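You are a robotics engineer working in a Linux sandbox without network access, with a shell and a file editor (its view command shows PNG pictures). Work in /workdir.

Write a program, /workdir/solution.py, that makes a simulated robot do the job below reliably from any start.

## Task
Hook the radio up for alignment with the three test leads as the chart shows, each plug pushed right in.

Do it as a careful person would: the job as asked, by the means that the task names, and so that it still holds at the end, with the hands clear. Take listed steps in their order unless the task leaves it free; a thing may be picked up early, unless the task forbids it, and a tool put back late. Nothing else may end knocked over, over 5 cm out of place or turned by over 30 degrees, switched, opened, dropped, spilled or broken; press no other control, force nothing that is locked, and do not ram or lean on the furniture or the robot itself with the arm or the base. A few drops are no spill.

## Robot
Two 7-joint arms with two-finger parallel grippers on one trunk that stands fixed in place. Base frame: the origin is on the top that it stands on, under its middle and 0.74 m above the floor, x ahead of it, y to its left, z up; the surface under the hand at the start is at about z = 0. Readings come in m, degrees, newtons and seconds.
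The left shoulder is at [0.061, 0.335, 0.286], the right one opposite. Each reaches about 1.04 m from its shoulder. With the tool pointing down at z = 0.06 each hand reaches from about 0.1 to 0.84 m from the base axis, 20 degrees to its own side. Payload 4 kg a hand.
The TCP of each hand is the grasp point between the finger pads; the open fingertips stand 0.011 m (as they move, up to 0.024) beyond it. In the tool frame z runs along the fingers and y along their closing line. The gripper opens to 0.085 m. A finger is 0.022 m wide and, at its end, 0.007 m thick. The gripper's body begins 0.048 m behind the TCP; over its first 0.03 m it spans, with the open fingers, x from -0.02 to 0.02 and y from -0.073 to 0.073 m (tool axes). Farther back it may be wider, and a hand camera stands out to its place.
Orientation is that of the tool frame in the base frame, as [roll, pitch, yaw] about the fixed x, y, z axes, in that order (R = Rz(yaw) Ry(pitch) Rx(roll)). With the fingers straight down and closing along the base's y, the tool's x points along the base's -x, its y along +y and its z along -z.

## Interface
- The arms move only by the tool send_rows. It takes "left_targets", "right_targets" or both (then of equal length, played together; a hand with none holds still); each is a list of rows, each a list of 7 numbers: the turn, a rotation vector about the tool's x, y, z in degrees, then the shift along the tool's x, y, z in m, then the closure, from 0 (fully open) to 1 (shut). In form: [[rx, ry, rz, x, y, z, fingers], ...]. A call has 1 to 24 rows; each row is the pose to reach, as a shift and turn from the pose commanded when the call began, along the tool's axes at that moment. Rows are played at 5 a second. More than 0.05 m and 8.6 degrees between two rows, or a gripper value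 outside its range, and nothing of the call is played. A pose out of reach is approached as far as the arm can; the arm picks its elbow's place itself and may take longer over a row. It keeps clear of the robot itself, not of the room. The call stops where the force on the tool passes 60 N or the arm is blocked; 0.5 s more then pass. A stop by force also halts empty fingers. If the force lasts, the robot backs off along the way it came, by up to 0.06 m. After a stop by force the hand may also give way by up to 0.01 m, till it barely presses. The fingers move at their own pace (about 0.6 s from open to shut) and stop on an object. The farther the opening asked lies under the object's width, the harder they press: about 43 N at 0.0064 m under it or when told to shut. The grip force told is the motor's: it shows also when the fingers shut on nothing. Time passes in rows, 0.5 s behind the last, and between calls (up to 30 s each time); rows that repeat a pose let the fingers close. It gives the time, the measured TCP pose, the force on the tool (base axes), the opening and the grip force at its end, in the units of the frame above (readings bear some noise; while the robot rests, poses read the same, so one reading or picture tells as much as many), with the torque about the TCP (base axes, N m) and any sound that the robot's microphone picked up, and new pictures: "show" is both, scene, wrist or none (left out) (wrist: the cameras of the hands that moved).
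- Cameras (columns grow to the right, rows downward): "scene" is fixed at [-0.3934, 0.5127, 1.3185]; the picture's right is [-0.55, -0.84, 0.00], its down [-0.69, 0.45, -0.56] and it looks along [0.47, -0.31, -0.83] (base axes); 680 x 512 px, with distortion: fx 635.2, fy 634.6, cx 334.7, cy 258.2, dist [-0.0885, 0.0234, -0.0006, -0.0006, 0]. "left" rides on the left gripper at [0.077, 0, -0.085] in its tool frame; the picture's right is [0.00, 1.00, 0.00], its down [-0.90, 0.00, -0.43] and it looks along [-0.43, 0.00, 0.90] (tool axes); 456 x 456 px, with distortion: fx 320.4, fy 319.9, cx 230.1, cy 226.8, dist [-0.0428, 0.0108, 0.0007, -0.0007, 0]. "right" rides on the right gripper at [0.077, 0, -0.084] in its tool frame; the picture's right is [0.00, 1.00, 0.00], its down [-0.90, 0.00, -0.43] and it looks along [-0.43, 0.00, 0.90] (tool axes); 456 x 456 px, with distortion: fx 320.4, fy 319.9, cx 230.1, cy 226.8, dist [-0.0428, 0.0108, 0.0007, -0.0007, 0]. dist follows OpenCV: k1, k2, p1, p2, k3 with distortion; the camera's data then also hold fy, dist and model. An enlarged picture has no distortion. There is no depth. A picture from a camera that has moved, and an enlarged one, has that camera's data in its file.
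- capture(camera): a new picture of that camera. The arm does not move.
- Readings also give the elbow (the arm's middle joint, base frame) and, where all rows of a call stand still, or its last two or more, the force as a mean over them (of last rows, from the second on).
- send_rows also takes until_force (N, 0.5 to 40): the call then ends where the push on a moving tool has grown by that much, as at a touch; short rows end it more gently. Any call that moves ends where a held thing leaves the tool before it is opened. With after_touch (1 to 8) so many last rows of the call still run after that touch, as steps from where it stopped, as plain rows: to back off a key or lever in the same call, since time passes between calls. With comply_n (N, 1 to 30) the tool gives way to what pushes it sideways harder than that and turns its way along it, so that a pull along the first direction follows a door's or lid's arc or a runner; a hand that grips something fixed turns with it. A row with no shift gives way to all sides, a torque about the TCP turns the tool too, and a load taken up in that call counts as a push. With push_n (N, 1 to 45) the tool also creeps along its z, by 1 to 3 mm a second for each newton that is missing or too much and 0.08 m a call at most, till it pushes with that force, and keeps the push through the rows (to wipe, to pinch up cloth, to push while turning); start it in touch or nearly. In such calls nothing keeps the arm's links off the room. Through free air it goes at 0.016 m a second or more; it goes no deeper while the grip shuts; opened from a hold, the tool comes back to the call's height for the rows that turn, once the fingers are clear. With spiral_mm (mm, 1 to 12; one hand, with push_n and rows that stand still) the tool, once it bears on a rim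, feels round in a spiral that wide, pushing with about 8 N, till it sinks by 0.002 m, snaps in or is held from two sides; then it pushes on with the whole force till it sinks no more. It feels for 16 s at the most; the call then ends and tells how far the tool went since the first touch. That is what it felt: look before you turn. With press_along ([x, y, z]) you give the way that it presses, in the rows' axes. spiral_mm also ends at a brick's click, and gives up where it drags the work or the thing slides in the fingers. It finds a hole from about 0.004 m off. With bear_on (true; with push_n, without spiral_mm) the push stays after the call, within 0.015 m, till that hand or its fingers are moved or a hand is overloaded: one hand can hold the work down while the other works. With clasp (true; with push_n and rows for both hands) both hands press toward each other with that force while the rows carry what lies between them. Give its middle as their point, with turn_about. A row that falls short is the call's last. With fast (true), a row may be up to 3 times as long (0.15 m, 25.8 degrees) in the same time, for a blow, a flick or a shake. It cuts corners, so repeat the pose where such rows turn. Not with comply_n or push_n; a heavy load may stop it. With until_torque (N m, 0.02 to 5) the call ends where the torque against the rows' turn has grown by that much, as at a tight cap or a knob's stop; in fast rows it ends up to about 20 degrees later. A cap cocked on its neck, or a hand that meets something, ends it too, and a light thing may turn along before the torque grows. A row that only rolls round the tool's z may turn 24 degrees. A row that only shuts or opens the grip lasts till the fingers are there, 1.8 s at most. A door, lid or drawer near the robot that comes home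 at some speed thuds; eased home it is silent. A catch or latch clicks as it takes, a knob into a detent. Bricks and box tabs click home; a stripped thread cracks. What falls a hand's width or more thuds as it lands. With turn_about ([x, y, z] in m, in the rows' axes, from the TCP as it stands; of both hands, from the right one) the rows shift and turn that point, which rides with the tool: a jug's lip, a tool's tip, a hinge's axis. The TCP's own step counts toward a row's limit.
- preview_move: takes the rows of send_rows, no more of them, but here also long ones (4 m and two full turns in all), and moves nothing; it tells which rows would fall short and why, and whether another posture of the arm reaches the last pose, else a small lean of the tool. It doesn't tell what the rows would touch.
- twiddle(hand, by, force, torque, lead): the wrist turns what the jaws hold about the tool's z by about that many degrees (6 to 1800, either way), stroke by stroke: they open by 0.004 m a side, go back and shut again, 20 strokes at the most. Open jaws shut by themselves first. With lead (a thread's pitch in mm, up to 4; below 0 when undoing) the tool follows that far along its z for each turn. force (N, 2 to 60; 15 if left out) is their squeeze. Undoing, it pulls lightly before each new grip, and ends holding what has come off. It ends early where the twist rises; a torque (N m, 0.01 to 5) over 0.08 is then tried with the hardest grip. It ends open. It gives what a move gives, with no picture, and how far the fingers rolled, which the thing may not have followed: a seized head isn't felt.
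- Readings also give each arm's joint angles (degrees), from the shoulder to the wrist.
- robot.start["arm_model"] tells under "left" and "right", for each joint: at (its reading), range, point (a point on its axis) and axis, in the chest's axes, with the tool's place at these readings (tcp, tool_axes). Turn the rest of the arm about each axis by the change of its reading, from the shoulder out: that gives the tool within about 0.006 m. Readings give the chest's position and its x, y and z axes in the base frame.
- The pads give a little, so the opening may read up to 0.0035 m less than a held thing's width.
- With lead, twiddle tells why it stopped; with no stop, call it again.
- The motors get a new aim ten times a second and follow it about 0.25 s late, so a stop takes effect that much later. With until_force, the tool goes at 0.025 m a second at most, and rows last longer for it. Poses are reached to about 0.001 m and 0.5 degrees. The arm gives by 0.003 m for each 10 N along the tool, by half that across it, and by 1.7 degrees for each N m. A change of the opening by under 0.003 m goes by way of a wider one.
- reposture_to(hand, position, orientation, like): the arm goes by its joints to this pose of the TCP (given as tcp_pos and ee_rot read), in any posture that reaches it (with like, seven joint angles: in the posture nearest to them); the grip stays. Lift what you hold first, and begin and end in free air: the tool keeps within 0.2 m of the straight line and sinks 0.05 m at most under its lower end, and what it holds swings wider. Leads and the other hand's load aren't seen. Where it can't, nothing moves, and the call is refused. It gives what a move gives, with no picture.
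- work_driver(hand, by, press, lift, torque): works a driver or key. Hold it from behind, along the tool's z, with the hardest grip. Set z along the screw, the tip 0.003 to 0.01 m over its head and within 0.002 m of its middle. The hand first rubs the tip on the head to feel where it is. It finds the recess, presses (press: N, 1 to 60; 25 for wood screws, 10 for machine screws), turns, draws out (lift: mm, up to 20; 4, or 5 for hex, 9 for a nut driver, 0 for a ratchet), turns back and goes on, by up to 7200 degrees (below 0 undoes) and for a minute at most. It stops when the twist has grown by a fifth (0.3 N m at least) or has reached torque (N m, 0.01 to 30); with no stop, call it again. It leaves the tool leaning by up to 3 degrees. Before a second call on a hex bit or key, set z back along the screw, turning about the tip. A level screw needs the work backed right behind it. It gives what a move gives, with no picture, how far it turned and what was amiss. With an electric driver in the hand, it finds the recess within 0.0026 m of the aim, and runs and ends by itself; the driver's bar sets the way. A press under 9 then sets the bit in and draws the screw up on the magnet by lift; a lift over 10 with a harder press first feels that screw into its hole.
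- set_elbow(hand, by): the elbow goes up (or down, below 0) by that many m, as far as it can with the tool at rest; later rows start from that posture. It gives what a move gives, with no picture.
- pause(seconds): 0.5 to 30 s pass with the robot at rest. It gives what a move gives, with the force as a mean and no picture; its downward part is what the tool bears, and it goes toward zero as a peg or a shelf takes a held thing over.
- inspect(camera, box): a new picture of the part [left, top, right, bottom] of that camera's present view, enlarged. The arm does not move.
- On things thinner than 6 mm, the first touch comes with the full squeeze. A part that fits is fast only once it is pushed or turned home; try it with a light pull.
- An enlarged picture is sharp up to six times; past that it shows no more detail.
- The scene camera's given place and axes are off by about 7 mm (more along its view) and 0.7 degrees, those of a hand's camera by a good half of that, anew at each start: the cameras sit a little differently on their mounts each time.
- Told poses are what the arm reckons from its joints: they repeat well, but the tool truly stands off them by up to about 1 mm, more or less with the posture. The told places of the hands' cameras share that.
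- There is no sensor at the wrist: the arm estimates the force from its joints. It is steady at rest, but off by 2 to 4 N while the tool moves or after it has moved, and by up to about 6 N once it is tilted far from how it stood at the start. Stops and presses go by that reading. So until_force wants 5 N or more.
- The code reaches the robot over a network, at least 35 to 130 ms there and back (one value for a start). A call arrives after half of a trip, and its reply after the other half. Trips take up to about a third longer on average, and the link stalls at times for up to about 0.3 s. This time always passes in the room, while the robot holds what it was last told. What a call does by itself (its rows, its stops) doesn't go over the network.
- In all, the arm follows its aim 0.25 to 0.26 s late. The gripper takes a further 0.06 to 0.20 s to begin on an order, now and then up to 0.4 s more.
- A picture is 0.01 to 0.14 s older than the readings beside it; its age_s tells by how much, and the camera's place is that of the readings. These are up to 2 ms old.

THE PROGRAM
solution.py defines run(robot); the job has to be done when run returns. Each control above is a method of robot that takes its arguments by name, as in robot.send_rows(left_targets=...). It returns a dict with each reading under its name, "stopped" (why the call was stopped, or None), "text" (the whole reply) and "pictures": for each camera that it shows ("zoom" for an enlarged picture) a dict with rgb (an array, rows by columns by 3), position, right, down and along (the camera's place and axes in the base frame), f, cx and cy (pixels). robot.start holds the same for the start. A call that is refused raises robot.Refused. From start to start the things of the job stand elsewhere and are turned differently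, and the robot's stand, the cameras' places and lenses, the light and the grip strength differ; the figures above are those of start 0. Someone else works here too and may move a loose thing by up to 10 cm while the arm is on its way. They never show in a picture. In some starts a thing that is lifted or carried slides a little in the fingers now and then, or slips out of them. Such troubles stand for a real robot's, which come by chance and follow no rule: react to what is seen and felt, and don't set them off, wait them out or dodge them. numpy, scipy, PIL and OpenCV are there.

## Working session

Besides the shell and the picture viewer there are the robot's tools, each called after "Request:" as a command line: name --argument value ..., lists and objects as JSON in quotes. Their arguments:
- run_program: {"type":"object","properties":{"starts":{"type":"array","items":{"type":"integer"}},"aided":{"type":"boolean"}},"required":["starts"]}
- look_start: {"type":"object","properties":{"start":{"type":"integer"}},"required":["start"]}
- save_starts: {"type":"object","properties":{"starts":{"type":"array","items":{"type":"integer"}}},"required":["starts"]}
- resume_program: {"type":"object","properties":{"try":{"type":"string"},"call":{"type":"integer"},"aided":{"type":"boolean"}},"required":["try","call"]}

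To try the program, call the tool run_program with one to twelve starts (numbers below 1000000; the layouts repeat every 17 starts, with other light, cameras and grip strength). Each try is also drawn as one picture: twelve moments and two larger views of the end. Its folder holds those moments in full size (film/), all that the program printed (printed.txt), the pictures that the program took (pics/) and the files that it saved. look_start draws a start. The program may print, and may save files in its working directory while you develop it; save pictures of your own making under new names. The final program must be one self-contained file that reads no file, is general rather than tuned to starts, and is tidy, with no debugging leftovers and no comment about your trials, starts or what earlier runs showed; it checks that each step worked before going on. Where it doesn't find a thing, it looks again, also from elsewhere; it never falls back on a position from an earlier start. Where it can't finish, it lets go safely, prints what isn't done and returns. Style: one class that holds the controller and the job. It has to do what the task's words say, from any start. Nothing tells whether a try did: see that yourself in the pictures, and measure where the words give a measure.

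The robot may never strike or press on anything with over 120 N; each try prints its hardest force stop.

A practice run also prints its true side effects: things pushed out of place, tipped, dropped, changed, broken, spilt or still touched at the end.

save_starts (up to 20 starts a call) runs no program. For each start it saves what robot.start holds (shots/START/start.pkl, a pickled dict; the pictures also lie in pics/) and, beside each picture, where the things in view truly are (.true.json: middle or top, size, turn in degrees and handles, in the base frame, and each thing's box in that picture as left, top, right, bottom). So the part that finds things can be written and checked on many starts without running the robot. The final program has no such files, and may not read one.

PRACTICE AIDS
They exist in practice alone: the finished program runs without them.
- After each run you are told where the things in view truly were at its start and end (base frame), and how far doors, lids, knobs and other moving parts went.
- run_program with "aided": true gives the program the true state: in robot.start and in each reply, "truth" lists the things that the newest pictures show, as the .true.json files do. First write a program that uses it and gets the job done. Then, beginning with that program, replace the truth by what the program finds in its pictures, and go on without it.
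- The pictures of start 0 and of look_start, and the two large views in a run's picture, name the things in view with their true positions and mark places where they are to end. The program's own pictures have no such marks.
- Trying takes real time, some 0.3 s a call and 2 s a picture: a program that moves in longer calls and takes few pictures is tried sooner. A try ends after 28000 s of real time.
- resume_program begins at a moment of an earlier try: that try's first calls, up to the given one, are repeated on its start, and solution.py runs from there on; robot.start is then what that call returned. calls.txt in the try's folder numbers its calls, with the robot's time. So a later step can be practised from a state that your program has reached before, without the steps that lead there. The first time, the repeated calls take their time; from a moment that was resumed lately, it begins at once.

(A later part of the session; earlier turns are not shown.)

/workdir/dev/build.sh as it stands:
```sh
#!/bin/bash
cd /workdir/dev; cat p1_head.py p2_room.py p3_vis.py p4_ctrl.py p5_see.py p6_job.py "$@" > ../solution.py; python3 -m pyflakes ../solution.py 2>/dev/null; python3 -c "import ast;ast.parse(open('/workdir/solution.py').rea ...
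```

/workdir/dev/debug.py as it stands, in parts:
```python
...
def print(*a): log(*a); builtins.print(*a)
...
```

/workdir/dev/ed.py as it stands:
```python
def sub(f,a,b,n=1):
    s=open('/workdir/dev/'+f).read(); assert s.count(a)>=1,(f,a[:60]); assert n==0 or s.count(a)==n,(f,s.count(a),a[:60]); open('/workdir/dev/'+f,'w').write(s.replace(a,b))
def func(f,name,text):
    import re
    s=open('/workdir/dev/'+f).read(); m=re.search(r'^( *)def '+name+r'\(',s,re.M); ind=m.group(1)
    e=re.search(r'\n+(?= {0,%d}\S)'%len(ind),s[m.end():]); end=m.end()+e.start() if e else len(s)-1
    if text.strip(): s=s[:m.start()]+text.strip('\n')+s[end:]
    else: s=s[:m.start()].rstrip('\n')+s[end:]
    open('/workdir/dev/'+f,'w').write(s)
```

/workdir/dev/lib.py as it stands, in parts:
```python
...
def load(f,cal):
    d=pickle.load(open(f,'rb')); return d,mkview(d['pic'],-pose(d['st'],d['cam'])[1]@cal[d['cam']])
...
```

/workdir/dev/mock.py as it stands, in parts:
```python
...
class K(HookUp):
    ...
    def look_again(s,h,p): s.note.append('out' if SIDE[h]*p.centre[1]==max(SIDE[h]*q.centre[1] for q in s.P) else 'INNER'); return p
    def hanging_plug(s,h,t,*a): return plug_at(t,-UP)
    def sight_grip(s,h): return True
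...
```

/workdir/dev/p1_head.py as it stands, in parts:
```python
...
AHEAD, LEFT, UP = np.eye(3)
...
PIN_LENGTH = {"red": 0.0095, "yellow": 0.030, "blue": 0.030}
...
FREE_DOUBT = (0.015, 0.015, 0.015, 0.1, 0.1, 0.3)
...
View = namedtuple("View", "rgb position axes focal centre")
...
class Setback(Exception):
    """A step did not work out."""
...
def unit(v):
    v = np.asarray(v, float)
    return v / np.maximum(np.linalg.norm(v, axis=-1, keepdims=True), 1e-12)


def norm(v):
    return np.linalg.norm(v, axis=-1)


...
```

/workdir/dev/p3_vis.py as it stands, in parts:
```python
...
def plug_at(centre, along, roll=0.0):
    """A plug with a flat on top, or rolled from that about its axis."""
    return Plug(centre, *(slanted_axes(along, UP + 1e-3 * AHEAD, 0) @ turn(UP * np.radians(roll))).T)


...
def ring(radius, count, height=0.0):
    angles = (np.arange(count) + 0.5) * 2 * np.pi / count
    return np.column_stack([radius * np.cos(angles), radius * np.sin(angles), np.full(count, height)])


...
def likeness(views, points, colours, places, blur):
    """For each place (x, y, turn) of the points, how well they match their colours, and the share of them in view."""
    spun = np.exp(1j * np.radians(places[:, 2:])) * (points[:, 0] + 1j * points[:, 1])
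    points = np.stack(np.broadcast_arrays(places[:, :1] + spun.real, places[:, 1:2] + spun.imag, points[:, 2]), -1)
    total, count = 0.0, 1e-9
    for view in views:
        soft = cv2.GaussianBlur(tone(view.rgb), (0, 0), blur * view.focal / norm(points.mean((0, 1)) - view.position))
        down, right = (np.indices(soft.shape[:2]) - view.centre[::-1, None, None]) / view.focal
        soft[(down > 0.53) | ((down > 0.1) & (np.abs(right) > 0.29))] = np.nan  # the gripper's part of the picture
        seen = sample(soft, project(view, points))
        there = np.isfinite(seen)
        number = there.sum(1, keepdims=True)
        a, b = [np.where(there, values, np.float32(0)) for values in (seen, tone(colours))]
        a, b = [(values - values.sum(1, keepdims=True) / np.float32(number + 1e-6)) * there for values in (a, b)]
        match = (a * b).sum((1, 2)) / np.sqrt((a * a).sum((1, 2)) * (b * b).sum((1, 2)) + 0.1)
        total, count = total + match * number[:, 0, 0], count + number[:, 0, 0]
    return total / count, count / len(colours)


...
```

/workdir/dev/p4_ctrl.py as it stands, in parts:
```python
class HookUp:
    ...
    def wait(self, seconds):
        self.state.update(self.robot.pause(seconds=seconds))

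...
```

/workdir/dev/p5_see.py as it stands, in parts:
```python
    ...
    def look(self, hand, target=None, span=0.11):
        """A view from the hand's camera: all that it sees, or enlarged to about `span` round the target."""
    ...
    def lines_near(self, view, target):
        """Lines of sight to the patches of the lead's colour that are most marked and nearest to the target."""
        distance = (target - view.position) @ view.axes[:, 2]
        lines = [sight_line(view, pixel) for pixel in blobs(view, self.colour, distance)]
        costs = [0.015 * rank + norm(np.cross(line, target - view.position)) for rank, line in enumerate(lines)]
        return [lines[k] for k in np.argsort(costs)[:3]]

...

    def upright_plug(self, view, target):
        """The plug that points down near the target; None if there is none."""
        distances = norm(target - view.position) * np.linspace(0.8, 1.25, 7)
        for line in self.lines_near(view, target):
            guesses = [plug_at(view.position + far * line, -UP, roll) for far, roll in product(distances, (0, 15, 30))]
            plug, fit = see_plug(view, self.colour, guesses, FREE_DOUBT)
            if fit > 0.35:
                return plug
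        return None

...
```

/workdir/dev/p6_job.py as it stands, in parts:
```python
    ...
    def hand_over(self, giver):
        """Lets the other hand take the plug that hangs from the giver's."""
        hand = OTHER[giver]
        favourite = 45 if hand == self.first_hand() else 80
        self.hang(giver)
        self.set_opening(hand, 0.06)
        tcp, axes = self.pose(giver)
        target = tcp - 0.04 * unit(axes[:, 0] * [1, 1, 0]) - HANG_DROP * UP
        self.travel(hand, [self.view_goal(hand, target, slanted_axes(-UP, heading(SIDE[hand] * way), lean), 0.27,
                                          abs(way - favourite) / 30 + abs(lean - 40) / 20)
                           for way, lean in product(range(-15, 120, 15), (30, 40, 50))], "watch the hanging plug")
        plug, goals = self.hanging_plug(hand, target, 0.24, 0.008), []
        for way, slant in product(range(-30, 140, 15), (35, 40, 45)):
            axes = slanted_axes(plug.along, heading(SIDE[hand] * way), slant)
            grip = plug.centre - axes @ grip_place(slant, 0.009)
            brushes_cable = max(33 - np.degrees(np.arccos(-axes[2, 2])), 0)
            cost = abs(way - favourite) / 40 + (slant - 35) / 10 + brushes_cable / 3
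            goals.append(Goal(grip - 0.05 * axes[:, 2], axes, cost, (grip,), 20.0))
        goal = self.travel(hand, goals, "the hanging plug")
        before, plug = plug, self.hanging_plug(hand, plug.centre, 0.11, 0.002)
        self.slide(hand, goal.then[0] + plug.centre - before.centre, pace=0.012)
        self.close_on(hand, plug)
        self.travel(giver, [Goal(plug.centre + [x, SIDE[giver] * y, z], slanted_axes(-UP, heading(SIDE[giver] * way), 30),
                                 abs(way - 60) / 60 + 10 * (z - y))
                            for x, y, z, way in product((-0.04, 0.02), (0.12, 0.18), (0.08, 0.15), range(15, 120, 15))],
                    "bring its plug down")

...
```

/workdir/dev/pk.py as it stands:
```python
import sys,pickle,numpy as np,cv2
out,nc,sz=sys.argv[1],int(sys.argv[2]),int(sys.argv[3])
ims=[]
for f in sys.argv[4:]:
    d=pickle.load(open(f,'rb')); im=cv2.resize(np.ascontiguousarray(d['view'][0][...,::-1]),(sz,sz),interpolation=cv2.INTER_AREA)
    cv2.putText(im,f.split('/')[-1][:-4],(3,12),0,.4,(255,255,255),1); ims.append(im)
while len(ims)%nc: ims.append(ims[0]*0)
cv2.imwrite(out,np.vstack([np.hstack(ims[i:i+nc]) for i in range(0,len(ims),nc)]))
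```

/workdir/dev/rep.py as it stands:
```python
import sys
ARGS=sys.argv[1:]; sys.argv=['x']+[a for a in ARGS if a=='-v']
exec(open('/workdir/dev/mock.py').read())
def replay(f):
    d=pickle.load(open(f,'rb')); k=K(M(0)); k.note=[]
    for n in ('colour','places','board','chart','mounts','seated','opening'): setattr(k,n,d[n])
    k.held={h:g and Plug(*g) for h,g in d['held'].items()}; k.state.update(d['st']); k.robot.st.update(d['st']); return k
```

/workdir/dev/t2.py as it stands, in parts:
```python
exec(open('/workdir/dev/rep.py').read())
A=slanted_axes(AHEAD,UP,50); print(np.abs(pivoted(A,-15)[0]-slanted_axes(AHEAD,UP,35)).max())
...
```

Request:
run_program --starts '[18005,301,302,303,304,305,306,307,309,310,312,314]' --aided true

```text
start 18005: the program ran to its end; ended at 384 s after 209 calls; force stops 0; side effects: none; picture: runs/024_start18005/film.png
truly, at the start (base frame, m): red test lead middle [0.288, 0.581, 0.003]; red plug middle [0.195, 0.624, 0.007], turned -120.0 degrees; red plug middle [0.167, 0.576, 0.007], turned -120.0 degrees; yellow test lead middle [0.434, 0.533, 0.003]; yellow plug middle [0.308, 0.546, 0.007], turned -84.0 degrees; yellow plug middle [0.314, 0.492, 0.007], turned -84.0 degrees; blue test lead middle [0.29, -0.384, 0.003]; blue plug middle [0.167, -0.415, 0.007], turned -64.0 degrees; blue plug middle [0.192, -0.464, 0.007], turned -64.0 degrees; hook-up chart middle [0.444, 0.036, 0.133], turned -91.0 degrees; output meter middle [0.23, -0.052, 0.046], turned -90.0 degrees; portable radio middle [0.23, 0.143, 0.046], turned -90.0 degrees; test board middle [0.23, 0.055, 0.006], turned -90.0 degrees; test speaker middle [0.23, -0.222, 0.04], turned -90.0 degrees
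truly, at the end (base frame, m): red test lead middle [0.219, 0.231, 0.097]; red plug middle [0.19, 0.285, 0.084], turned 121.0 degrees; red plug middle [0.19, 0.203, 0.084], turned 104.0 degrees; yellow test lead middle [0.434, 0.533, 0.003]; yellow plug middle [0.308, 0.546, 0.007], turned -84.0 degrees; yellow plug middle [0.314, 0.492, 0.007], turned -84.0 degrees; blue test lead middle [0.23, -0.123, 0.106]; blue plug middle [0.19, -0.112, 0.074], turned -74.0 degrees; blue plug middle [0.19, -0.222, 0.074], turned 69.0 degrees; signal generator middle [0.23, 0.323, 0.046], turned -90.0 degrees; test speaker middle [0.23, -0.222, 0.04], turned -90.0 degrees; portable radio middle [0.23, 0.143, 0.046], turned -90.0 degrees
inject OUT 2 own
Setback: the thing left the tool.
Not done: yellow plug in SPEAKER, yellow plug in 15 OHM

start 301: the program ran to its end; ended at 366 s after 205 calls; force stops 0; side effects: none; picture: runs/024_start301/film.png
truly, at the start (base frame, m): red test lead middle [0.236, 0.251, 0.003]; red plug middle [0.121, 0.273, 0.007], turned -87.0 degrees; red plug middle [0.124, 0.218, 0.007], turned -87.0 degrees; yellow test lead middle [0.452, 0.242, 0.003]; yellow plug middle [0.353, 0.32, 0.007], turned -115.0 degrees; yellow plug middle [0.329, 0.27, 0.007], turned -115.0 degrees; blue test lead middle [0.382, -0.614, 0.003]; blue plug middle [0.26, -0.648, 0.007], turned -62.0 degrees; blue plug middle [0.286, -0.697, 0.007], turned -62.0 degrees; hook-up chart middle [0.435, -0.148, 0.133], turned -93.0 degrees; test speaker middle [0.225, -0.473, 0.04], turned -90.0 degrees; signal generator middle [0.222, 0.072, 0.046], turned -90.0 degrees; portable radio middle [0.223, -0.108, 0.046], turned -90.0 degrees
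truly, at the end (base frame, m): red test lead middle [0.236, 0.252, 0.003]; red plug middle [0.121, 0.273, 0.007], turned -87.0 degrees; red plug middle [0.124, 0.218, 0.007], turned -87.0 degrees; yellow test lead middle [0.135, -0.227, 0.122]; yellow plug middle [0.183, -0.168, 0.074], turned 15.0 degrees; yellow plug middle [0.184, -0.303, 0.074], turned 34.0 degrees; blue test lead middle [0.234, -0.407, 0.102]; blue plug middle [0.184, -0.364, 0.074], turned 151.0 degrees; blue plug middle [0.185, -0.473, 0.074], turned 39.0 degrees; test speaker middle [0.225, -0.473, 0.04], turned -90.0 degrees; output meter middle [0.224, -0.303, 0.046], turned -90.0 degrees; hook-up chart middle [0.435, -0.148, 0.133], turned -93.0 degrees; test board middle [0.223, -0.196, 0.006], turned -90.0 degrees; folded blue t-shirt middle [0.239, 0.738, 0.029], turned -89.0 degrees; yellow polishing cloth middle [0.569, 0.56, 0.017], its own corners [[0.551, 0.566, 0.001], [0.525, 0.49, 0.001], [0.629, 0.551, 0.001], [0.66, 0.613, 0.001]], 22% lying open; folded blue t-shirt middle [0.246, 0.741, 0.009], turned -91.0 degrees
inject withdraw 1 other
Setback: the thing left the tool.
Setback: something is in the way of the grip on the yellow plug.
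Not done: red plug in RF OUT, red plug in AERIAL

start 302: the program ran to its end; ended at 264 s after 119 calls; force stops 0; side effects: none; picture: runs/024_start302/film.png
truly, at the start (base frame, m): red test lead middle [0.351, 0.512, 0.003]; red plug middle [0.275, 0.601, 0.007], turned -125.0 degrees; red plug middle [0.243, 0.556, 0.007], turned -125.0 degrees; yellow test lead middle [0.371, 0.406, 0.003]; yellow plug middle [0.263, 0.472, 0.007], turned -109.0 degrees; yellow plug middle [0.245, 0.42, 0.007], turned -109.0 degrees; blue test lead middle [0.314, -0.448, 0.003]; blue plug middle [0.215, -0.528, 0.007], turned -64.0 degrees; signal generator middle [0.223, 0.263, 0.046], turned -89.0 degrees; test speaker middle [0.232, -0.282, 0.04], turned -89.0 degrees
truly, at the end (base frame, m): red test lead middle [0.351, 0.512, 0.003]; red plug middle [0.275, 0.601, 0.007], turned -125.0 degrees; red plug middle [0.243, 0.556, 0.007], turned -125.0 degrees; yellow test lead middle [0.371, 0.406, 0.003]; yellow plug middle [0.263, 0.472, 0.007], turned -109.0 degrees; yellow plug middle [0.245, 0.42, 0.007], turned -109.0 degrees; blue test lead middle [0.17, -0.189, 0.128]; blue plug middle [0.19, -0.173, 0.074], turned 152.0 degrees; blue plug middle [0.192, -0.283, 0.074], turned 59.0 degrees; test speaker middle [0.232, -0.282, 0.04], turned -89.0 degrees; signal generator middle [0.223, 0.263, 0.046], turned -89.0 degrees
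inject lay out the slack 1 own
Setback: the blue plug does not go into OUT.
Setback: the left hand missed the blue plug.
Not done: red plug in RF OUT, red plug in AERIAL, yellow plug in SPEAKER, yellow plug in 15 OHM

start 303: the program ran to its end; ended at 192 s after 109 calls; force stops 0; side effects: none; picture: runs/024_start303/film.png
truly, at the start (base frame, m): red test lead middle [0.392, 0.42, 0.003]; red plug middle [0.316, 0.508, 0.007], turned -125.0 degrees; red plug middle [0.284, 0.463, 0.007], turned -125.0 degrees; yellow test lead middle [0.382, 0.291, 0.003]; yellow plug middle [0.286, 0.374, 0.007], turned -118.0 degrees; yellow plug middle [0.26, 0.325, 0.007], turned -118.0 degrees; blue test lead middle [0.25, -0.517, 0.003]; blue plug middle [0.135, -0.568, 0.007], turned -54.0 degrees; blue plug middle [0.167, -0.613, 0.007], turned -54.0 degrees; signal generator middle [0.227, 0.182, 0.046], turned -90.0 degrees; hook-up chart middle [0.448, -0.015, 0.133], turned -97.0 degrees; portable radio middle [0.226, 0.002, 0.046], turned -90.0 degrees; test speaker middle [0.224, -0.363, 0.04], turned -90.0 degrees
truly, at the end (base frame, m): red test lead middle [0.392, 0.42, 0.003]; red plug middle [0.316, 0.508, 0.007], turned -125.0 degrees; red plug middle [0.284, 0.463, 0.007], turned -125.0 degrees; yellow test lead middle [0.382, 0.291, 0.003]; yellow plug middle [0.286, 0.374, 0.007], turned -118.0 degrees; yellow plug middle [0.26, 0.325, 0.007], turned -118.0 degrees; blue test lead middle [0.23, -0.309, 0.102]; blue plug middle [0.184, -0.253, 0.074], turned 176.0 degrees; blue plug middle [0.184, -0.363, 0.074], turned 70.0 degrees; test speaker middle [0.224, -0.363, 0.04], turned -90.0 degrees; output meter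 middle [0.225, -0.193, 0.046], turned -90.0 degrees; signal generator middle [0.227, 0.182, 0.046], turned -90.0 degrees; test board middle [0.225, -0.086, 0.006], turned -90.0 degrees
inject IN 1 other
Setback: the thing left the tool.
Not done: red plug in RF OUT, red plug in AERIAL, yellow plug in SPEAKER, yellow plug in 15 OHM

start 304: the program ran to its end; ended at 193 s after 102 calls; force stops 0; side effects: none; picture: runs/024_start304/film.png
truly, at the start (base frame, m): red test lead middle [0.349, 0.456, 0.003]; red plug middle [0.247, 0.511, 0.007], turned -105.0 degrees; red plug middle [0.233, 0.458, 0.007], turned -105.0 degrees; yellow test lead middle [0.401, 0.316, 0.003]; yellow plug middle [0.299, 0.392, 0.007], turned -114.0 degrees; yellow plug middle [0.277, 0.342, 0.007], turned -114.0 degrees; blue test lead middle [0.458, -0.63, 0.003]; blue plug middle [0.361, -0.55, 0.007], turned -117.0 degrees; blue plug middle [0.336, -0.599, 0.007], turned -117.0 degrees; hook-up chart middle [0.449, -0.078, 0.133], turned -93.0 degrees; signal generator middle [0.237, 0.181, 0.046], turned -90.0 degrees; output meter middle [0.235, -0.194, 0.046], turned -90.0 degrees; portable radio middle [0.236, 0.001, 0.046], turned -90.0 degrees; test board middle [0.236, -0.087, 0.006], turned -90.0 degrees; test speaker middle [0.235, -0.364, 0.04], turned -90.0 degrees
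truly, at the end (base frame, m): red test lead middle [0.349, 0.456, 0.003]; red plug middle [0.247, 0.511, 0.007], turned -105.0 degrees; red plug middle [0.233, 0.458, 0.007], turned -105.0 degrees; yellow test lead middle [0.401, 0.316, 0.003]; yellow plug middle [0.299, 0.392, 0.007], turned -114.0 degrees; yellow plug middle [0.277, 0.342, 0.007], turned -114.0 degrees; blue test lead middle [0.243, -0.298, 0.101]; blue plug middle [0.195, -0.254, 0.074], turned 78.0 degrees; blue plug middle [0.195, -0.364, 0.074], turned -19.0 degrees; test speaker middle [0.235, -0.364, 0.04], turned -90.0 degrees; output meter middle [0.235, -0.194, 0.046], turned -90.0 degrees; signal generator middle [0.237, 0.181, 0.046], turned -90.0 degrees; hook-up chart middle [0.449, -0.078, 0.133], turned -93.0 degrees; test board middle [0.236, -0.087, 0.006], turned -90.0 degrees
inject offer the lead 1 own
Setback: the thing left the tool.
Not done: red plug in RF OUT, red plug in AERIAL, yellow plug in SPEAKER, yellow plug in 15 OHM

start 305: the program ran to its end; ended at 305 s after 177 calls; force stops 0; side effects: none; picture: runs/024_start305/film.png
truly, at the start (base frame, m): red test lead middle [0.437, 0.514, 0.003]; red plug middle [0.321, 0.519, 0.007], turned -79.0 degrees; red plug middle [0.331, 0.466, 0.007], turned -79.0 degrees; yellow test lead middle [0.496, 0.331, 0.003]; yellow plug middle [0.395, 0.408, 0.007], turned -115.0 degrees; yellow plug middle [0.372, 0.359, 0.007], turned -115.0 degrees; blue test lead middle [0.294, -0.619, 0.003]; blue plug middle [0.194, -0.542, 0.007], turned -115.0 degrees; blue plug middle [0.17, -0.592, 0.007], turned -115.0 degrees; signal generator middle [0.225, 0.186, 0.046], turned -90.0 degrees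; hook-up chart middle [0.453, -0.021, 0.133], turned -85.0 degrees; test speaker middle [0.223, -0.359, 0.04], turned -90.0 degrees
truly, at the end (base frame, m): red test lead middle [0.437, 0.514, 0.003]; red plug middle [0.321, 0.519, 0.007], turned -79.0 degrees; red plug middle [0.331, 0.466, 0.007], turned -79.0 degrees; yellow test lead middle [0.242, -0.115, 0.101]; yellow plug middle [0.184, -0.054, 0.074], turned -85.0 degrees; yellow plug middle [0.184, -0.189, 0.074], turned 33.0 degrees; blue test lead middle [0.235, -0.295, 0.102]; blue plug middle [0.183, -0.249, 0.074], turned -179.0 degrees; blue plug middle [0.183, -0.359, 0.074], turned 40.0 degrees; test speaker middle [0.223, -0.359, 0.04], turned -90.0 degrees; output meter middle [0.223, -0.189, 0.046], turned -90.0 degrees; signal generator middle [0.225, 0.186, 0.046], turned -90.0 degrees
inject withdraw 1 other
Setback: the thing left the tool.
Not done: red plug in RF OUT, red plug in AERIAL

start 306: the program ran to its end; ended at 800 s after 502 calls; force stops 0; side effects: none; picture: runs/024_start306/film.png
truly, at the start (base frame, m): red test lead middle [0.27, 0.414, 0.003]; red plug middle [0.16, 0.415, 0.007], turned -88.0 degrees; red plug middle [0.162, 0.36, 0.007], turned -88.0 degrees; yellow test lead middle [0.376, 0.29, 0.003]; yellow plug middle [0.282, 0.374, 0.007], turned -120.0 degrees; yellow plug middle [0.254, 0.326, 0.007], turned -119.0 degrees; blue test lead middle [0.402, -0.556, 0.003]; blue plug middle [0.279, -0.527, 0.007], turned -91.0 degrees; blue plug middle [0.278, -0.582, 0.007], turned -91.0 degrees; hook-up chart middle [0.446, -0.091, 0.133], turned -89.0 degrees; signal generator middle [0.239, 0.155, 0.046], turned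 -91.0 degrees; output meter middle [0.229, -0.22, 0.046], turned -91.0 degrees; portable radio middle [0.234, -0.025, 0.046], turned -91.0 degrees; test board middle [0.232, -0.113, 0.006], turned -91.0 degrees; test speaker middle [0.225, -0.39, 0.04], turned -91.0 degrees
truly, at the end (base frame, m): red test lead middle [0.27, 0.414, 0.003]; red plug middle [0.16, 0.415, 0.007], turned -88.0 degrees; red plug middle [0.162, 0.36, 0.007], turned -88.0 degrees; yellow test lead middle [0.185, -0.132, 0.088]; yellow plug middle [0.14, -0.093, 0.007], turned -10.0 degrees; yellow plug middle [0.19, -0.219, 0.074], turned 62.0 degrees; blue test lead middle [0.239, -0.326, 0.102]; blue plug middle [0.188, -0.279, 0.074], turned 167.0 degrees; blue plug middle [0.185, -0.389, 0.074], turned 39.0 degrees; test speaker middle [0.225, -0.39, 0.04], turned -91.0 degrees; signal generator middle [0.239, 0.155, 0.046], turned -91.0 degrees; output meter middle [0.23, -0.22, 0.046], turned -91.0 degrees
inject SPEAKER 2 own
Setback: the thing left the tool.
Setback: the right hand missed the yellow plug.
Setback: no yellow plug is found where a hand can grip it.
Setback: no yellow plug is found where a hand can grip it.
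Setback: no yellow plug is found where a hand can grip it.
Setback: no yellow plug is found where a hand can grip it.
Setback: no yellow plug is found where a hand can grip it.
Setback: no yellow plug is found where a hand can grip it.
Setback: no yellow plug is found where a hand can grip it.
CUT

start 307: the program ran to its end; ended at 331 s after 170 calls; force stops 0; side effects: none; picture: runs/024_start307/film.png
truly, at the start (base frame, m): red test lead middle [0.378, 0.461, 0.003]; red plug middle [0.264, 0.485, 0.007], turned -89.0 degrees; red plug middle [0.266, 0.43, 0.007], turned -89.0 degrees; yellow test lead middle [0.473, 0.406, 0.003]; yellow plug middle [0.347, 0.419, 0.007], turned -85.0 degrees; yellow plug middle [0.353, 0.365, 0.007], turned -83.0 degrees; blue test lead middle [0.246, -0.508, 0.003]; blue plug middle [0.117, -0.516, 0.007], turned -63.0 degrees; blue plug middle [0.142, -0.565, 0.007], turned -63.0 degrees; test speaker middle [0.225, -0.4, 0.04], turned -90.0 degrees; signal generator middle [0.222, 0.145, 0.046], turned -90.0 degrees
truly, at the end (base frame, m): red test lead middle [0.378, 0.461, 0.003]; red plug middle [0.264, 0.485, 0.007], turned -89.0 degrees; red plug middle [0.266, 0.43, 0.007], turned -89.0 degrees; yellow test lead middle [0.473, 0.406, 0.003]; yellow plug middle [0.347, 0.419, 0.007], turned -85.0 degrees; yellow plug middle [0.353, 0.365, 0.007], turned -83.0 degrees; blue test lead middle [0.236, -0.352, 0.099]; blue plug middle [0.184, -0.29, 0.074], turned 139.0 degrees; blue plug middle [0.185, -0.4, 0.074], turned 10.0 degrees; test speaker middle [0.225, -0.4, 0.04], turned -90.0 degrees; output meter middle [0.224, -0.23, 0.046], turned -90.0 degrees; hook-up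 chart middle [0.44, -0.143, 0.133], turned -91.0 degrees; signal generator middle [0.222, 0.145, 0.046], turned -90.0 degrees; test board middle [0.223, -0.123, 0.006], turned -90.0 degrees
inject IN 1 other
Setback: the thing left the tool.
Setback: no blue plug is seen hanging.
Setback: no blue plug is seen hanging.
Setback: no blue plug is seen hanging.
Setback: no blue plug is seen hanging.
Setback: no blue plug is seen hanging.
Setback: no blue plug is seen hanging.
Not done: red plug in RF OUT, red plug in AERIAL, yellow plug in SPEAKER, yellow plug in 15 OHM

start 309: the program ran to its end; ended at 402 s after 174 calls; force stops 0; side effects: none; picture: runs/024_start309/film.png
truly, at the start (base frame, m): red test lead middle [0.361, 0.56, 0.004]; red plug middle [0.251, 0.603, 0.007], turned -102.0 degrees; red plug middle [0.248, 0.554, 0.007], turned -102.0 degrees; yellow test lead middle [0.273, 0.562, 0.003]; yellow plug middle [0.152, 0.526, 0.007], turned -61.0 degrees; yellow plug middle [0.179, 0.478, 0.007], turned -61.0 degrees; blue test lead middle [0.467, -0.418, 0.003]; blue plug middle [0.343, -0.44, 0.007], turned -68.0 degrees; blue plug middle [0.363, -0.49, 0.007], turned -68.0 degrees; hook-up chart middle [0.44, 0.069, 0.133], turned -89.0 degrees; portable radio middle [0.229, 0.078, 0.046], turned -91.0 degrees; output meter middle [0.225, -0.117, 0.046], turned -91.0 degrees; test board middle [0.227, -0.01, 0.006], turned -91.0 degrees; folded blue t-shirt middle [0.238, 0.938, 0.029], turned -89.0 degrees
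truly, at the end (base frame, m): red test lead middle [0.361, 0.56, 0.004]; red plug middle [0.251, 0.603, 0.007], turned -102.0 degrees; red plug middle [0.248, 0.554, 0.007], turned -102.0 degrees; yellow test lead middle [0.273, 0.562, 0.003]; yellow plug middle [0.152, 0.526, 0.007], turned -61.0 degrees; yellow plug middle [0.179, 0.478, 0.007], turned -61.0 degrees; blue test lead middle [0.342, -0.409, 0.026]; blue plug middle [0.261, -0.427, 0.01], turned 143.0 degrees; blue plug middle [0.323, -0.299, 0.007], turned 152.0 degrees; test speaker middle [0.221, -0.287, 0.04], turned -91.0 degrees; signal generator middle [0.233, 0.258, 0.046], turned -91.0 degrees
inject IN 1 other
Setback: the thing left the tool.
Setback: no blue plug is seen hanging.
Setback: no blue plug is seen hanging.
Setback: no blue plug is seen hanging.
Setback: no blue plug is seen hanging.
Setback: no blue plug is seen hanging.
Setback: no blue plug is seen hanging.
Setback: no blue plug is seen hanging.
Setback: no blue plug is seen hanging.
Setback: no blue plug is seen hanging.
Setback: no blue plug is seen hanging.
Setback: no blue plug is seen hanging.
Setback: no blue plug is seen hanging.
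Setback: no blue plug is seen hanging.
Not done: red plug in RF OUT, red plug in AERIAL, yellow plug in SPEAKER, yellow plug in 15 OHM, blue plug in OUT, blue plug in IN

start 310: the program ran to its end; ended at 422 s after 205 calls; force stops 0; side effects: none; picture: runs/024_start310/film.png
truly, at the start (base frame, m): red test lead middle [0.426, 0.591, 0.003]; red plug middle [0.31, 0.602, 0.007], turned -82.0 degrees; red plug middle [0.318, 0.548, 0.007], turned -82.0 degrees; yellow test lead middle [0.454, 0.477, 0.003]; yellow plug middle [0.327, 0.473, 0.007], turned -75.0 degrees; yellow plug middle [0.341, 0.419, 0.007], turned -75.0 degrees; blue test lead middle [0.438, -0.527, 0.003]; blue plug middle [0.33, -0.462, 0.007], turned -108.0 degrees; blue plug middle [0.312, -0.514, 0.007], turned -108.0 degrees; hook-up chart middle [0.444, 0.137, 0.133], turned -91.0 degrees; portable radio middle [0.229, 0.079, 0.046], turned -89.0 degrees; output meter middle [0.231, -0.116, 0.046], turned -89.0 degrees; test board middle [0.23, -0.009, 0.006], turned -89.0 degrees; signal generator middle [0.227, 0.259, 0.046], turned -89.0 degrees; test speaker middle [0.233, -0.286, 0.04], turned -89.0 degrees
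truly, at the end (base frame, m): red test lead middle [0.426, 0.591, 0.003]; red plug middle [0.31, 0.602, 0.007], turned -82.0 degrees; red plug middle [0.318, 0.548, 0.007], turned -82.0 degrees; yellow test lead middle [0.454, 0.477, 0.003]; yellow plug middle [0.327, 0.473, 0.007], turned -75.0 degrees; yellow plug middle [0.341, 0.419, 0.007], turned -75.0 degrees; blue test lead middle [0.268, -0.168, 0.071]; blue plug middle [0.177, -0.16, 0.075], turned -158.0 degrees; blue plug middle [0.241, -0.188, 0.075], turned 18.0 degrees; test speaker middle [0.233, -0.286, 0.04], turned -89.0 degrees; signal generator middle [0.227, 0.259, 0.046], turned -89.0 degrees; hook-up chart middle [0.447, 0.14, 0.133], turned -90.0 degrees
inject offer the lead 1 own
Setback: the thing left the tool.
Setback: no blue plug is seen hanging.
Setback: no blue plug is seen hanging.
Setback: no blue plug is seen hanging.
Setback: no blue plug is seen hanging.
Setback: no blue plug is seen hanging.
Setback: no blue plug is seen hanging.
Setback: no blue plug is seen hanging.
Setback: no blue plug is seen hanging.
Setback: no blue plug is seen hanging.
Setback: no blue plug is seen hanging.
Setback: no blue plug is seen hanging.
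Setback: no blue plug is seen hanging.
Setback: no blue plug is seen hanging.
Not done: red plug in RF OUT, red plug in AERIAL, yellow plug in SPEAKER, yellow plug in 15 OHM, blue plug in OUT, blue plug in IN

start 312: the program ran to its end; ended at 270 s after 159 calls; force stops 0; side effects: none; picture: runs/024_start312/film.png
truly, at the start (base frame, m): red test lead middle [0.466, 0.724, 0.003]; red plug middle [0.351, 0.705, 0.007], turned -67.0 degrees; red plug middle [0.372, 0.654, 0.007], turned -67.0 degrees; yellow test lead middle [0.256, 0.616, 0.003]; yellow plug middle [0.129, 0.612, 0.007], turned -76.0 degrees; yellow plug middle [0.143, 0.559, 0.007], turned -76.0 degrees; blue test lead middle [0.29, -0.298, 0.003]; blue plug middle [0.174, -0.349, 0.007], turned -54.0 degrees; blue plug middle [0.207, -0.393, 0.007], turned -54.0 degrees; hook-up chart middle [0.439, 0.123, 0.133], turned -89.0 degrees; output meter middle [0.236, 0.01, 0.046], turned -90.0 degrees; portable radio middle [0.234, 0.205, 0.046], turned -90.0 degrees; test board middle [0.235, 0.117, 0.006], turned -90.0 degrees; test speaker middle [0.237, -0.16, 0.04], turned -90.0 degrees; signal generator middle [0.233, 0.385, 0.046], turned -90.0 degrees
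truly, at the end (base frame, m): red test lead middle [0.322, -0.206, 0.013]; red plug middle [0.332, -0.012, 0.011], turned 12.0 degrees; red plug middle [0.292, -0.386, 0.007], turned 115.0 degrees; yellow test lead middle [0.256, 0.616, 0.003]; yellow plug middle [0.129, 0.612, 0.007], turned -76.0 degrees; yellow plug middle [0.143, 0.559, 0.007], turned -76.0 degrees; blue test lead middle [0.29, -0.298, 0.003]; blue plug middle [0.174, -0.349, 0.007], turned -54.0 degrees; blue plug middle [0.207, -0.393, 0.007], turned -54.0 degrees; signal generator middle [0.233, 0.385, 0.046], turned -90.0 degrees; portable radio middle [0.234, 0.205, 0.046], turned -90.0 degrees; test speaker middle [0.236, -0.169, 0.04], turned -95.0 degrees; hook-up chart middle [0.439, 0.123, 0.133], turned -89.0 degrees; test board middle [0.235, 0.117, 0.006], turned -90.0 degrees
inject bring its plug down 1 own
Setback: the thing left the tool.
Setback: no red plug is seen hanging.
Setback: no red plug is seen hanging.
Setback: no red plug is seen hanging.
Setback: no red plug is seen hanging.
Setback: no red plug is seen hanging.
Setback: no red plug is seen hanging.
Setback: no red plug is seen hanging.
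Setback: no red plug is seen hanging.
Setback: no red plug is seen hanging.
Setback: no red plug is seen hanging.
Setback: no red plug is seen hanging.
Setback: no red plug is seen hanging.
Setback: no red plug is seen hanging.
Not done: red plug in RF OUT, red plug in AERIAL, yellow plug in SPEAKER, yellow plug in 15 OHM, blue plug in OUT, blue plug in IN

start 314: the program ran to its end; ended at 347 s after 201 calls; force stops 0; side effects: tr red lead is still touched; picture: runs/024_start314/film.png
truly, at the start (base frame, m): red test lead middle [0.433, 0.63, 0.003]; red plug middle [0.335, 0.693, 0.007], turned -109.0 degrees; red plug middle [0.317, 0.641, 0.007], turned -109.0 degrees; yellow test lead middle [0.242, 0.581, 0.003]; yellow plug middle [0.121, 0.618, 0.007], turned -94.0 degrees; yellow plug middle [0.116, 0.563, 0.007], turned -94.0 degrees; blue test lead middle [0.458, -0.373, 0.003]; blue plug middle [0.349, -0.31, 0.007], turned -108.0 degrees; blue plug middle [0.332, -0.362, 0.007], turned -108.0 degrees; hook-up chart middle [0.449, 0.125, 0.133], turned -96.0 degrees; portable radio middle [0.226, 0.165, 0.046], turned -89.0 degrees; output meter middle [0.229, -0.03, 0.046], turned -89.0 degrees; test board middle [0.227, 0.077, 0.006], turned -89.0 degrees; test speaker middle [0.231, -0.2, 0.04], turned -89.0 degrees; signal generator middle [0.223, 0.345, 0.046], turned -89.0 degrees
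truly, at the end (base frame, m): red test lead middle [0.159, 0.293, 0.159]; red plug middle [0.184, 0.307, 0.084], turned -146.0 degrees; red plug middle [0.185, 0.225, 0.084], turned 51.0 degrees; yellow test lead middle [0.242, 0.581, 0.003]; yellow plug middle [0.121, 0.618, 0.007], turned -94.0 degrees; yellow plug middle [0.116, 0.563, 0.007], turned -94.0 degrees; blue test lead middle [0.458, -0.373, 0.003]; blue plug middle [0.349, -0.31, 0.007], turned -108.0 degrees; blue plug middle [0.332, -0.363, 0.007], turned -108.0 degrees; signal generator middle [0.223, 0.346, 0.046], turned -89.0 degrees; test speaker middle [0.231, -0.199, 0.04], turned -89.0 degrees; portable radio middle [0.226, 0.166, 0.046], turned -89.0 degrees; hook-up chart middle [0.45, 0.125, 0.133], turned -96.0 degrees
inject offer the lead 1 own
Setback: the thing left the tool.
Setback: no red plug is seen hanging.
Setback: no red plug is seen hanging.
Setback: no red plug is seen hanging.
Setback: no red plug is seen hanging.
Setback: no red plug is seen hanging.
Setback: no red plug is seen hanging.
Not done: yellow plug in SPEAKER, yellow plug in 15 OHM, blue plug in OUT, blue plug in IN
```

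```bash
cd /workdir && F=""; for s in 307 309 310 312 314; do D=runs/024_start$s; echo "== $s"; sed -n '/INJECT/,$p' $D/log.txt | grep -vE "see_|STEP|inject" | awk '{print} /seen hanging/{exit}' | cut -c1-150 | grep -v "look.*search"; n=$(sed -n '/INJECT/,$p' $D/log.txt | grep -m1 "hanging_plug" | awk '{print $2}'); F="$F $(ls $D/d$(printf %03d $n)_*)"; done; python3 dev/pk.py dev/v.png 5 300 $F
```

```text
== 307
INJECT drop left IN
   ! 39 82.5 None thud, thud 0.0597 0.0141
   width 0.0
Setback: the thing left the tool.
  #42 93.7 left its rest [0.299 0.449 0.341] way 90 q [-24  -6   2 106   0  80 -64] w 0.034 cpu 0.4
  #44 101.5 right lift the lead [ 0.225 -0.418  0.53 ] way 150 q [   7  -34   34   90  -10   98 -127] w 0.0141 cpu 0.6
  #46 104.0 right offer the lead [ 0.241 -0.323  0.53 ] way 120 q [  22  -30   33   91  -17  101 -117] w 0.0141 cpu 0.6
  #48 110.9 left watch the hanging plug [ 0.282 -0.188  0.348] way 75 q [  27   21  -32   90  -26   48 -116] w 0.06 cpu 0.4
    look 50 hanging_plug left [([0.237, -0.297, 0.198], 24), ([0.248, -0.309, 0.501], 2)]
    look 51 hanging_plug left [([0.238, -0.267, 0.199], 20), ([0.248, -0.309, 0.501], 2)]
    look 53 hanging_plug left [([0.236, -0.278, 0.198], 21), ([0.248, -0.309, 0.501], 2)]
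    look 54 hanging_plug left [([0.257, -0.257, 0.199], 20), ([0.248, -0.309, 0.501], 2)]
Setback: no blue plug is seen hanging.
== 309
INJECT drop left IN
   ! 45 107.0 None thud 0.0596 0.0141
   width 0.0
Setback: the thing left the tool.
  #48 117.4 left its rest [0.302 0.45  0.342] way 90 q [-19  -6   7 106   1  80 -64] w 0.0341 cpu 0.4
  #49 126.0 right lift the lead [ 0.164 -0.302  0.53 ] way 150 q [   0  -44   11   95  -14  100 -146] w 0.0141 cpu 0.6
  #51 129.1 right offer the lead [ 0.241 -0.209  0.53 ] way 120 q [  15  -29   10   95  -23   92 -131] w 0.0141 cpu 0.6
  #53 135.4 left watch the hanging plug [ 0.288 -0.083  0.349] way 75 q [ 18  10 -24 102 -39  56 -97] w 0.0601 cpu 0.5
    look 55 hanging_plug left [([0.253, -0.156, 0.199], 22), ([0.248, -0.197, 0.505], 11)]
    look 56 hanging_plug left [([0.278, -0.175, 0.198], 27), ([0.248, -0.197, 0.505], 11)]
    look 58 hanging_plug left [([0.269, -0.167, 0.198], 25), ([0.248, -0.197, 0.505], 11)]
Setback: no blue plug is seen hanging.
== 310
INJECT drop right offer the lead
   ! 24 75.5 None thud 0.0851 0.0596
   width 0.0
Setback: the thing left the tool.
  #28 86.4 right look for the blue lead [ 0.198 -0.143  0.351] way 60 q [  37   -5  -29  104   10   89 -126] w 0.0851 cpu 0.4
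  #34 101.0 right the blue plug [ 0.369 -0.132  0.066] way -111 q [-30  62 -33 112 -33  47 146] w 0.0337 cpu 0.4
    look 37 look_again right [([0.35, -0.085, 0.007], 90), ([0.328, -0.22, 0.007], 90)]
   feel [ 0.4 -0.5  0.2] [ 1.  -0.3  0.2]
  #40 120.7 right lift the lead [ 0.306 -0.152  0.53 ] way 110 q [  -1   -9  -16   76  -19  100 -130] w 0.0141 cpu 0.7
  #43 123.2 right offer the lead [ 0.239 -0.21   0.53 ] way 120 q [  -4  -28    5   94  -30   98 -120] w 0.0141 cpu 0.7
  #45 134.3 left watch the hanging plug [ 0.283 -0.089  0.343] way 75 q [ 31   9 -10 103 -42  56 -95] w 0.0601 cpu 0.4
    look 48 hanging_plug left [([0.248, -0.195, 0.502], 3), ([0.253, -0.16, 0.203], 36)]
    look 49 hanging_plug left [([0.248, -0.195, 0.502], 3), ([0.253, -0.16, 0.203], 36)]
    look 51 hanging_plug left [([0.248, -0.195, 0.502], 3), ([0.253, -0.16, 0.203], 36)]
Setback: no blue plug is seen hanging.
== 312
INJECT drop left bring its plug down
   width 0.0
Setback: the thing left the tool.
  #42 109.9 left its rest [0.299 0.45  0.34 ] way 45 q [-17  -6   9 106   1  80 -20] w 0.034 cpu 0.4
  #43 115.4 right lift the lead [0.273 0.164 0.53 ] way 70 q [  43   18  -11   55  -26   87 -126] w 0.0148 cpu 0.6
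  #44 118.4 right offer the lead [0.261 0.308 0.529] way 90 q [  65   32   -3   32  -11   84 -160] w 0.0148 cpu 0.5
  #46 122.1 left watch the hanging plug [0.298 0.408 0.359] way 60 q [-22  10  15  94 -14 104 -23] w 0.06 cpu 0.3
    look 48 hanging_plug left [([0.308, 0.319, 0.219], 37), ([0.26, 0.318, 0.515], 3)]
    look 49 hanging_plug left [([0.294, 0.322, 0.218], 40), ([0.26, 0.318, 0.515], 3)]
    look 51 hanging_plug left [([0.278, 0.332, 0.217], 43), ([0.26, 0.318, 0.515], 3)]
Setback: no red plug is seen hanging.
== 314
INJECT drop left offer the lead
   ! 26 75.7 None thud, thud, thud 0.0592 0.0853
   width 0.0
Setback: the thing left the tool.
  #30 87.3 left look for the red lead [0.213 0.217 0.346] way 30 q [  4 -25 -31 115   1  79 -64] w 0.0853 cpu 0.4
  #36 98.7 left the red plug [0.341 0.294 0.076] way -168 q [  28   42   42  114  -32   65 -158] w 0.0336 cpu 0.4
    look 39 look_again left [([0.327, 0.288, 0.011], 101), ([0.351, 0.179, 0.008], 85)]
  #39 102.4 left the red plug [0.337 0.293 0.075] way -155 q [  43   44   64  124  -47   63 -153] w 0.0336 cpu 0.5
    look 42 look_again left [([0.327, 0.289, 0.011], 102), ([0.347, 0.135, 0.007], 90)]
  #42 104.5 left the red plug [0.338 0.294 0.074] way -154 q [  48   42   66  129  -50   56 -153] w 0.0336 cpu 0.5
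    look 44 look_again left [([0.327, 0.289, 0.011], 102), ([0.347, 0.135, 0.007], 90)]
   feel [-0.3 -0.   0.4] [-0.8  1.   2.4]
  #47 119.3 left lift the lead [0.306 0.328 0.53 ] way 110 q [  57  -29   51   84   -9   98 -119] w 0.0147 cpu 0.7
  #49 121.7 left offer the lead [0.25  0.262 0.53 ] way 105 q [  50  -31   34   90  -12   97 -126] w 0.0147 cpu 0.6
  #51 132.4 right watch the hanging plug [0.288 0.128 0.347] way 75 q [  33   13  -13   98  -39   54 -101] w 0.0605 cpu 0.4
    look 54 hanging_plug right [([0.251, 0.256, 0.514], 58), ([0.226, 0.213, 0.177], 4)]
    look 55 hanging_plug right [([0.251, 0.256, 0.514], 58), ([0.237, 0.228, 0.176], 5)]
    look 57 hanging_plug right [([0.252, 0.256, 0.514], 58), ([0.223, 0.206, 0.177], 4)]
    look 58 hanging_plug right [([0.252, 0.256, 0.514], 58), ([0.228, 0.214, 0.177], 4)]
    look 60 hanging_plug right [([0.252, 0.256, 0.514], 58), ([0.229, 0.215, 0.177], 4)]
    look 61 hanging_plug right [([0.252, 0.256, 0.514], 58), ([0.229, 0.215, 0.177], 4)]
  #61 139.3 right the hanging plug [0.24  0.176 0.229] way 77 q [ 41  24 -17 107 -44  34 -98] w 0.0605 cpu 0.5
    look 63 hanging_plug right [([0.252, 0.256, 0.514], 58), ([0.229, 0.215, 0.177], 4)]
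    look 64 hanging_plug right [([0.251, 0.256, 0.514], 58), ([0.229, 0.215, 0.177], 4)]
    look 66 hanging_plug right [([0.252, 0.256, 0.514], 58), ([0.229, 0.215, 0.177], 4)]
  #68 149.7 left bring its plug down [0.188 0.397 0.255] way 60 q [ 76 -57  66 123  20  92 -86] w 0.0147 cpu 0.4
    look 70 sight_grip left [([0.186, 0.393, 0.238], 63), ([0.229, 0.215, 0.176], 4)]
      held left slant 94.3 [ 5.9 -0.4 -0.8]
   ! 71 151.2 None thud 0.0344 0.0147
  #72 158.6 right lift the lead [0.215 0.179 0.53 ] way 70 q [  50   15  -12   59  -24   83 -132] w 0.0147 cpu 0.6
  #73 161.4 right offer the lead [0.271 0.267 0.53 ] way 75 q [  56   31   -9   34  -18   89 -141] w 0.0147 cpu 0.6
  #75 164.4 left watch the hanging plug [0.28  0.371 0.361] way 75 q [ 82 -45  66 103  10  95 -96] w 0.0605 cpu 0.4
    look 77 hanging_plug left [([0.248, 0.297, 0.225], 34), ([0.269, 0.277, 0.515], 1)]
    look 78 hanging_plug left [([0.248, 0.297, 0.225], 34), ([0.268, 0.277, 0.515], 1)]
    look 80 hanging_plug left [([0.248, 0.297, 0.225], 34), ([0.268, 0.277, 0.515], 1)]
Setback: no red plug is seen hanging.
```

```bash
cd /workdir/dev && cat > /tmp/e.py <<'EOF'
exec(open('/workdir/dev/ed.py').read())
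func('p5_see.py','upright_plug','''
    def plug_in_air(self, view, guess):
        """The plug that points more or less down near the guess; None if there is none."""
        distances = norm(guess.centre - view.position) * np.linspace(0.8, 1.25, 7)
        tilted = np.vstack([-UP, unit(ring(0.45, 8, -1.0)), unit(ring(1.1, 14, -1.0))])
        for line in self.lines_near(view, guess.centre):
            centres = view.position + np.outer(distances, line)
            alike = [plug_at(centre, guess.along, roll) for centre, roll in product(centres, (0, 15, 30))]
            plug, fit = see_plug(view, self.colour, alike, FREE_DOUBT)
            if fit < 0.65:
                askew = [plug_at(*pose) for pose in product(centres[::2], tilted)]
                plug, fit = max((plug, fit), see_plug(view, self.colour, askew, FREE_DOUBT), key=lambda seen: seen[1])
            if fit > 0.4:
                return plug
        return None
''')
func('p5_see.py','hanging_plug','''
    def hanging_plug(self, hand, guess, span, sway):
        """The plug that hangs near the guess, once it moves by less than `sway` from one look to the next."""
        track, misses = [], 0
        for pause in (0, 0.5, 0, 1.9) * 8:
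            view = self.look(hand, guess.centre, span)
            plug = self.plug_in_air(view, guess)
            misses = misses + 1 if plug is None else 0
            if misses > 2:
                raise Setback(f"no {self.colour} plug is seen hanging")
            if plug is not None:
                track = [*track[-2:], plug.centre]
                guess = plug._replace(centre=np.mean(track, 0))
                if len(track) == 3 and (np.ptp(track @ view.axes, axis=0) < sway * np.array([1, 1, 3])).all():
                    return guess
            if pause:
                self.wait(pause)
        raise Setback(f"the hanging {self.colour} plug does not come to rest")
''')
sub('p6_job.py','self.hanging_plug(hand, target, 0.24, 0.008)','self.hanging_plug(hand, plug_at(target, -UP), 0.24, 0.008)')
sub('p6_job.py','self.hanging_plug(hand, plug.centre, 0.11, 0.002)','self.hanging_plug(hand, plug, 0.11, 0.002)')
sub('mock.py','return plug_at(t,-UP)','return t')
EOF
python3 /tmp/e.py; cat > t3.py <<'EOF'
exec(open('/workdir/dev/rep.py').read())
import glob
SP=see_plug
def see_plug(*a):
    r=SP(*a); F.append(round(r[1],2)); return r
for s in (307,309,310,312,314):
    fs=sorted(glob.glob(f'/workdir/runs/024_start{s}/d*hanging*'))
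    for f in fs[::max(1,len(fs)//7)]:
        d=pickle.load(open(f,'rb')); k=replay(f); v=View(np.float32(d['view'][0]),*d['view'][1:]); F=[]; t=time.process_time()
        p=k.plug_in_air(v,plug_at(d['target'],-UP)); T=min([x for x in d['truth'] if x['name']==k.colour+' plug'],key=lambda x:x['centre'][2],default=None)
        print(s,f[-28:-23],T and (T['centre'],T['tilt']),p and (((p.centre+p.along*(PIN_LENGTH[k.colour]-.01)/2-T['centre'])*1000).round(),round(np.degrees(np.arccos(-p.along[2])))),np.array(F),round(time.process_time()-t,1))
EOF
python3 t3.py
```

```text
307 7/d02 ([0.267, -0.281, 0.187], 9) (array([-1., -1., -3.]), 10) [0.83] 0.2
307 7/d02 ([0.267, -0.281, 0.187], 9) (array([ 1., -0., -1.]), 10) [0.82] 0.2
307 7/d05 ([0.236, -0.278, 0.198], 21) (array([-1., -6., -4.]), 21) [0.   0.72] 0.5
307 7/d06 ([0.269, -0.286, 0.197], 25) (array([-1., -4., -5.]), 24) [0.   0.81] 0.5
307 7/d07 ([0.269, -0.286, 0.197], 25) (array([-1., -5., -6.]), 24) [0.   0.81] 0.5
307 7/d08 ([0.269, -0.286, 0.197], 25) (array([-1., -4., -4.]), 24) [0.   0.86] 0.5
307 7/d09 ([0.269, -0.286, 0.197], 25) (array([-1., -3., -4.]), 24) [0.   0.83] 0.5
307 7/d12 ([0.265, -0.305, 0.204], 24) (array([-0., -1., -2.]), 21) [0.75] 0.2
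309 9/d02 ([0.262, -0.16, 0.188], 2) (array([-0., -3., -2.]), 1) [0.82] 0.2
309 9/d05 ([0.253, -0.156, 0.199], 22) (array([-5., -3., -5.]), 21) [0.   0.81] 0.5
309 9/d06 ([0.271, -0.167, 0.198], 25) (array([-1., -6., -4.]), 25) [0.   0.73] 0.5
309 9/d08 ([0.271, -0.167, 0.198], 25) (array([-1., -5., -4.]), 25) [0.26 0.74] 0.5
309 9/d12 ([0.273, -0.208, 0.205], 22) (array([ 3., -5., -2.]), 21) [0.94] 0.2
309 9/d13 ([0.274, -0.208, 0.205], 22) (array([-0., -4., -2.]), 22) [0.28 0.94] 0.5
309 9/d14 ([0.274, -0.208, 0.205], 22) (array([-0., -4., -2.]), 22) [0.   0.94] 0.5
309 9/d15 ([0.274, -0.208, 0.205], 22) (array([-0., -5., -3.]), 22) [0.   0.94] 0.5
310 0/d04 ([0.253, -0.16, 0.203], 36) (array([1., 0., 0.]), 38) [0.2  0.85] 0.5
310 0/d06 ([0.253, -0.16, 0.203], 36) (array([1., 0., 1.]), 38) [0.2  0.85] 0.6
310 0/d08 ([0.253, -0.16, 0.203], 36) (array([1., 1., 1.]), 38) [0.2  0.86] 0.5
310 0/d12 ([0.237, -0.176, 0.178], 38) (array([ 1.,  4., -1.]), 36) [0.76] 0.2
310 0/d13 ([0.235, -0.171, 0.178], 38) (array([ 0., -0., -0.]), 40) [0.17 0.75] 0.5
310 0/d15 ([0.235, -0.171, 0.178], 38) (array([ 0., -0.,  0.]), 36) [0.77] 0.2
310 0/d17 ([0.235, -0.171, 0.178], 38) (array([ 0., -0., -0.]), 39) [0.16 0.76] 0.5
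310 0/d19 ([0.235, -0.171, 0.178], 38) (array([ 1., -0., -0.]), 36) [0.76] 0.2
312 /d027 ([0.306, 0.2, 0.196], 2) (array([-2.,  4., -5.]), 1) [0.77] 0.2
312 2/d04 ([0.308, 0.319, 0.219], 37) (array([-3., -1., -6.]), 40) [0.22 0.8 ] 0.5
312 2/d06 ([0.276, 0.352, 0.219], 44) (array([-6., -4., -7.]), 46) [0.   0.79] 0.5
312 2/d07 ([0.281, 0.34, 0.218], 43) (array([-3., -4., -6.]), 45) [0.   0.81] 0.5
312 2/d11 ([0.231, 0.275, 0.215], 42) (array([-6., -7., -9.]), 43) [0.16 0.9 ] 0.5
312 2/d12 ([0.231, 0.275, 0.215], 42) (array([-5., -7., -9.]), 43) [0.16 0.86] 0.5
312 2/d13 ([0.231, 0.275, 0.215], 42) (array([-5., -7., -9.]), 43) [0.15 0.86] 0.5
312 2/d14 ([0.231, 0.275, 0.215], 42) (array([-5., -6., -9.]), 43) [0.17 0.88] 0.5
314 /d054 ([0.226, 0.213, 0.177], 4) (array([-4.,  0., -3.]), 3) [0.82] 0.2
314 /d061 ([0.229, 0.215, 0.177], 4) (array([-2.,  5., -3.]), 4) [0.83] 0.2
314 4/d07 ([0.248, 0.297, 0.225], 34) (array([-3., -7., -6.]), 39) [0.23 0.79] 0.6
314 4/d08 ([0.248, 0.297, 0.225], 34) (array([-2., -6., -5.]), 38) [0.24 0.8 ] 0.5
314 4/d09 ([0.248, 0.297, 0.225], 34) (array([-2., -5., -4.]), 37) [0.24 0.8 ] 0.5
314 4/d10 ([0.248, 0.297, 0.225], 34) (array([-2., -6., -5.]), 38) [0.24 0.81] 0.5
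314 4/d14 ([0.241, 0.281, 0.22], 35) (array([-1., -1.,  1.]), 33) [0.72] 0.2
314 4/d15 ([0.241, 0.277, 0.22], 34) (array([ 0., -1., -1.]), 35) [0.75] 0.2
```

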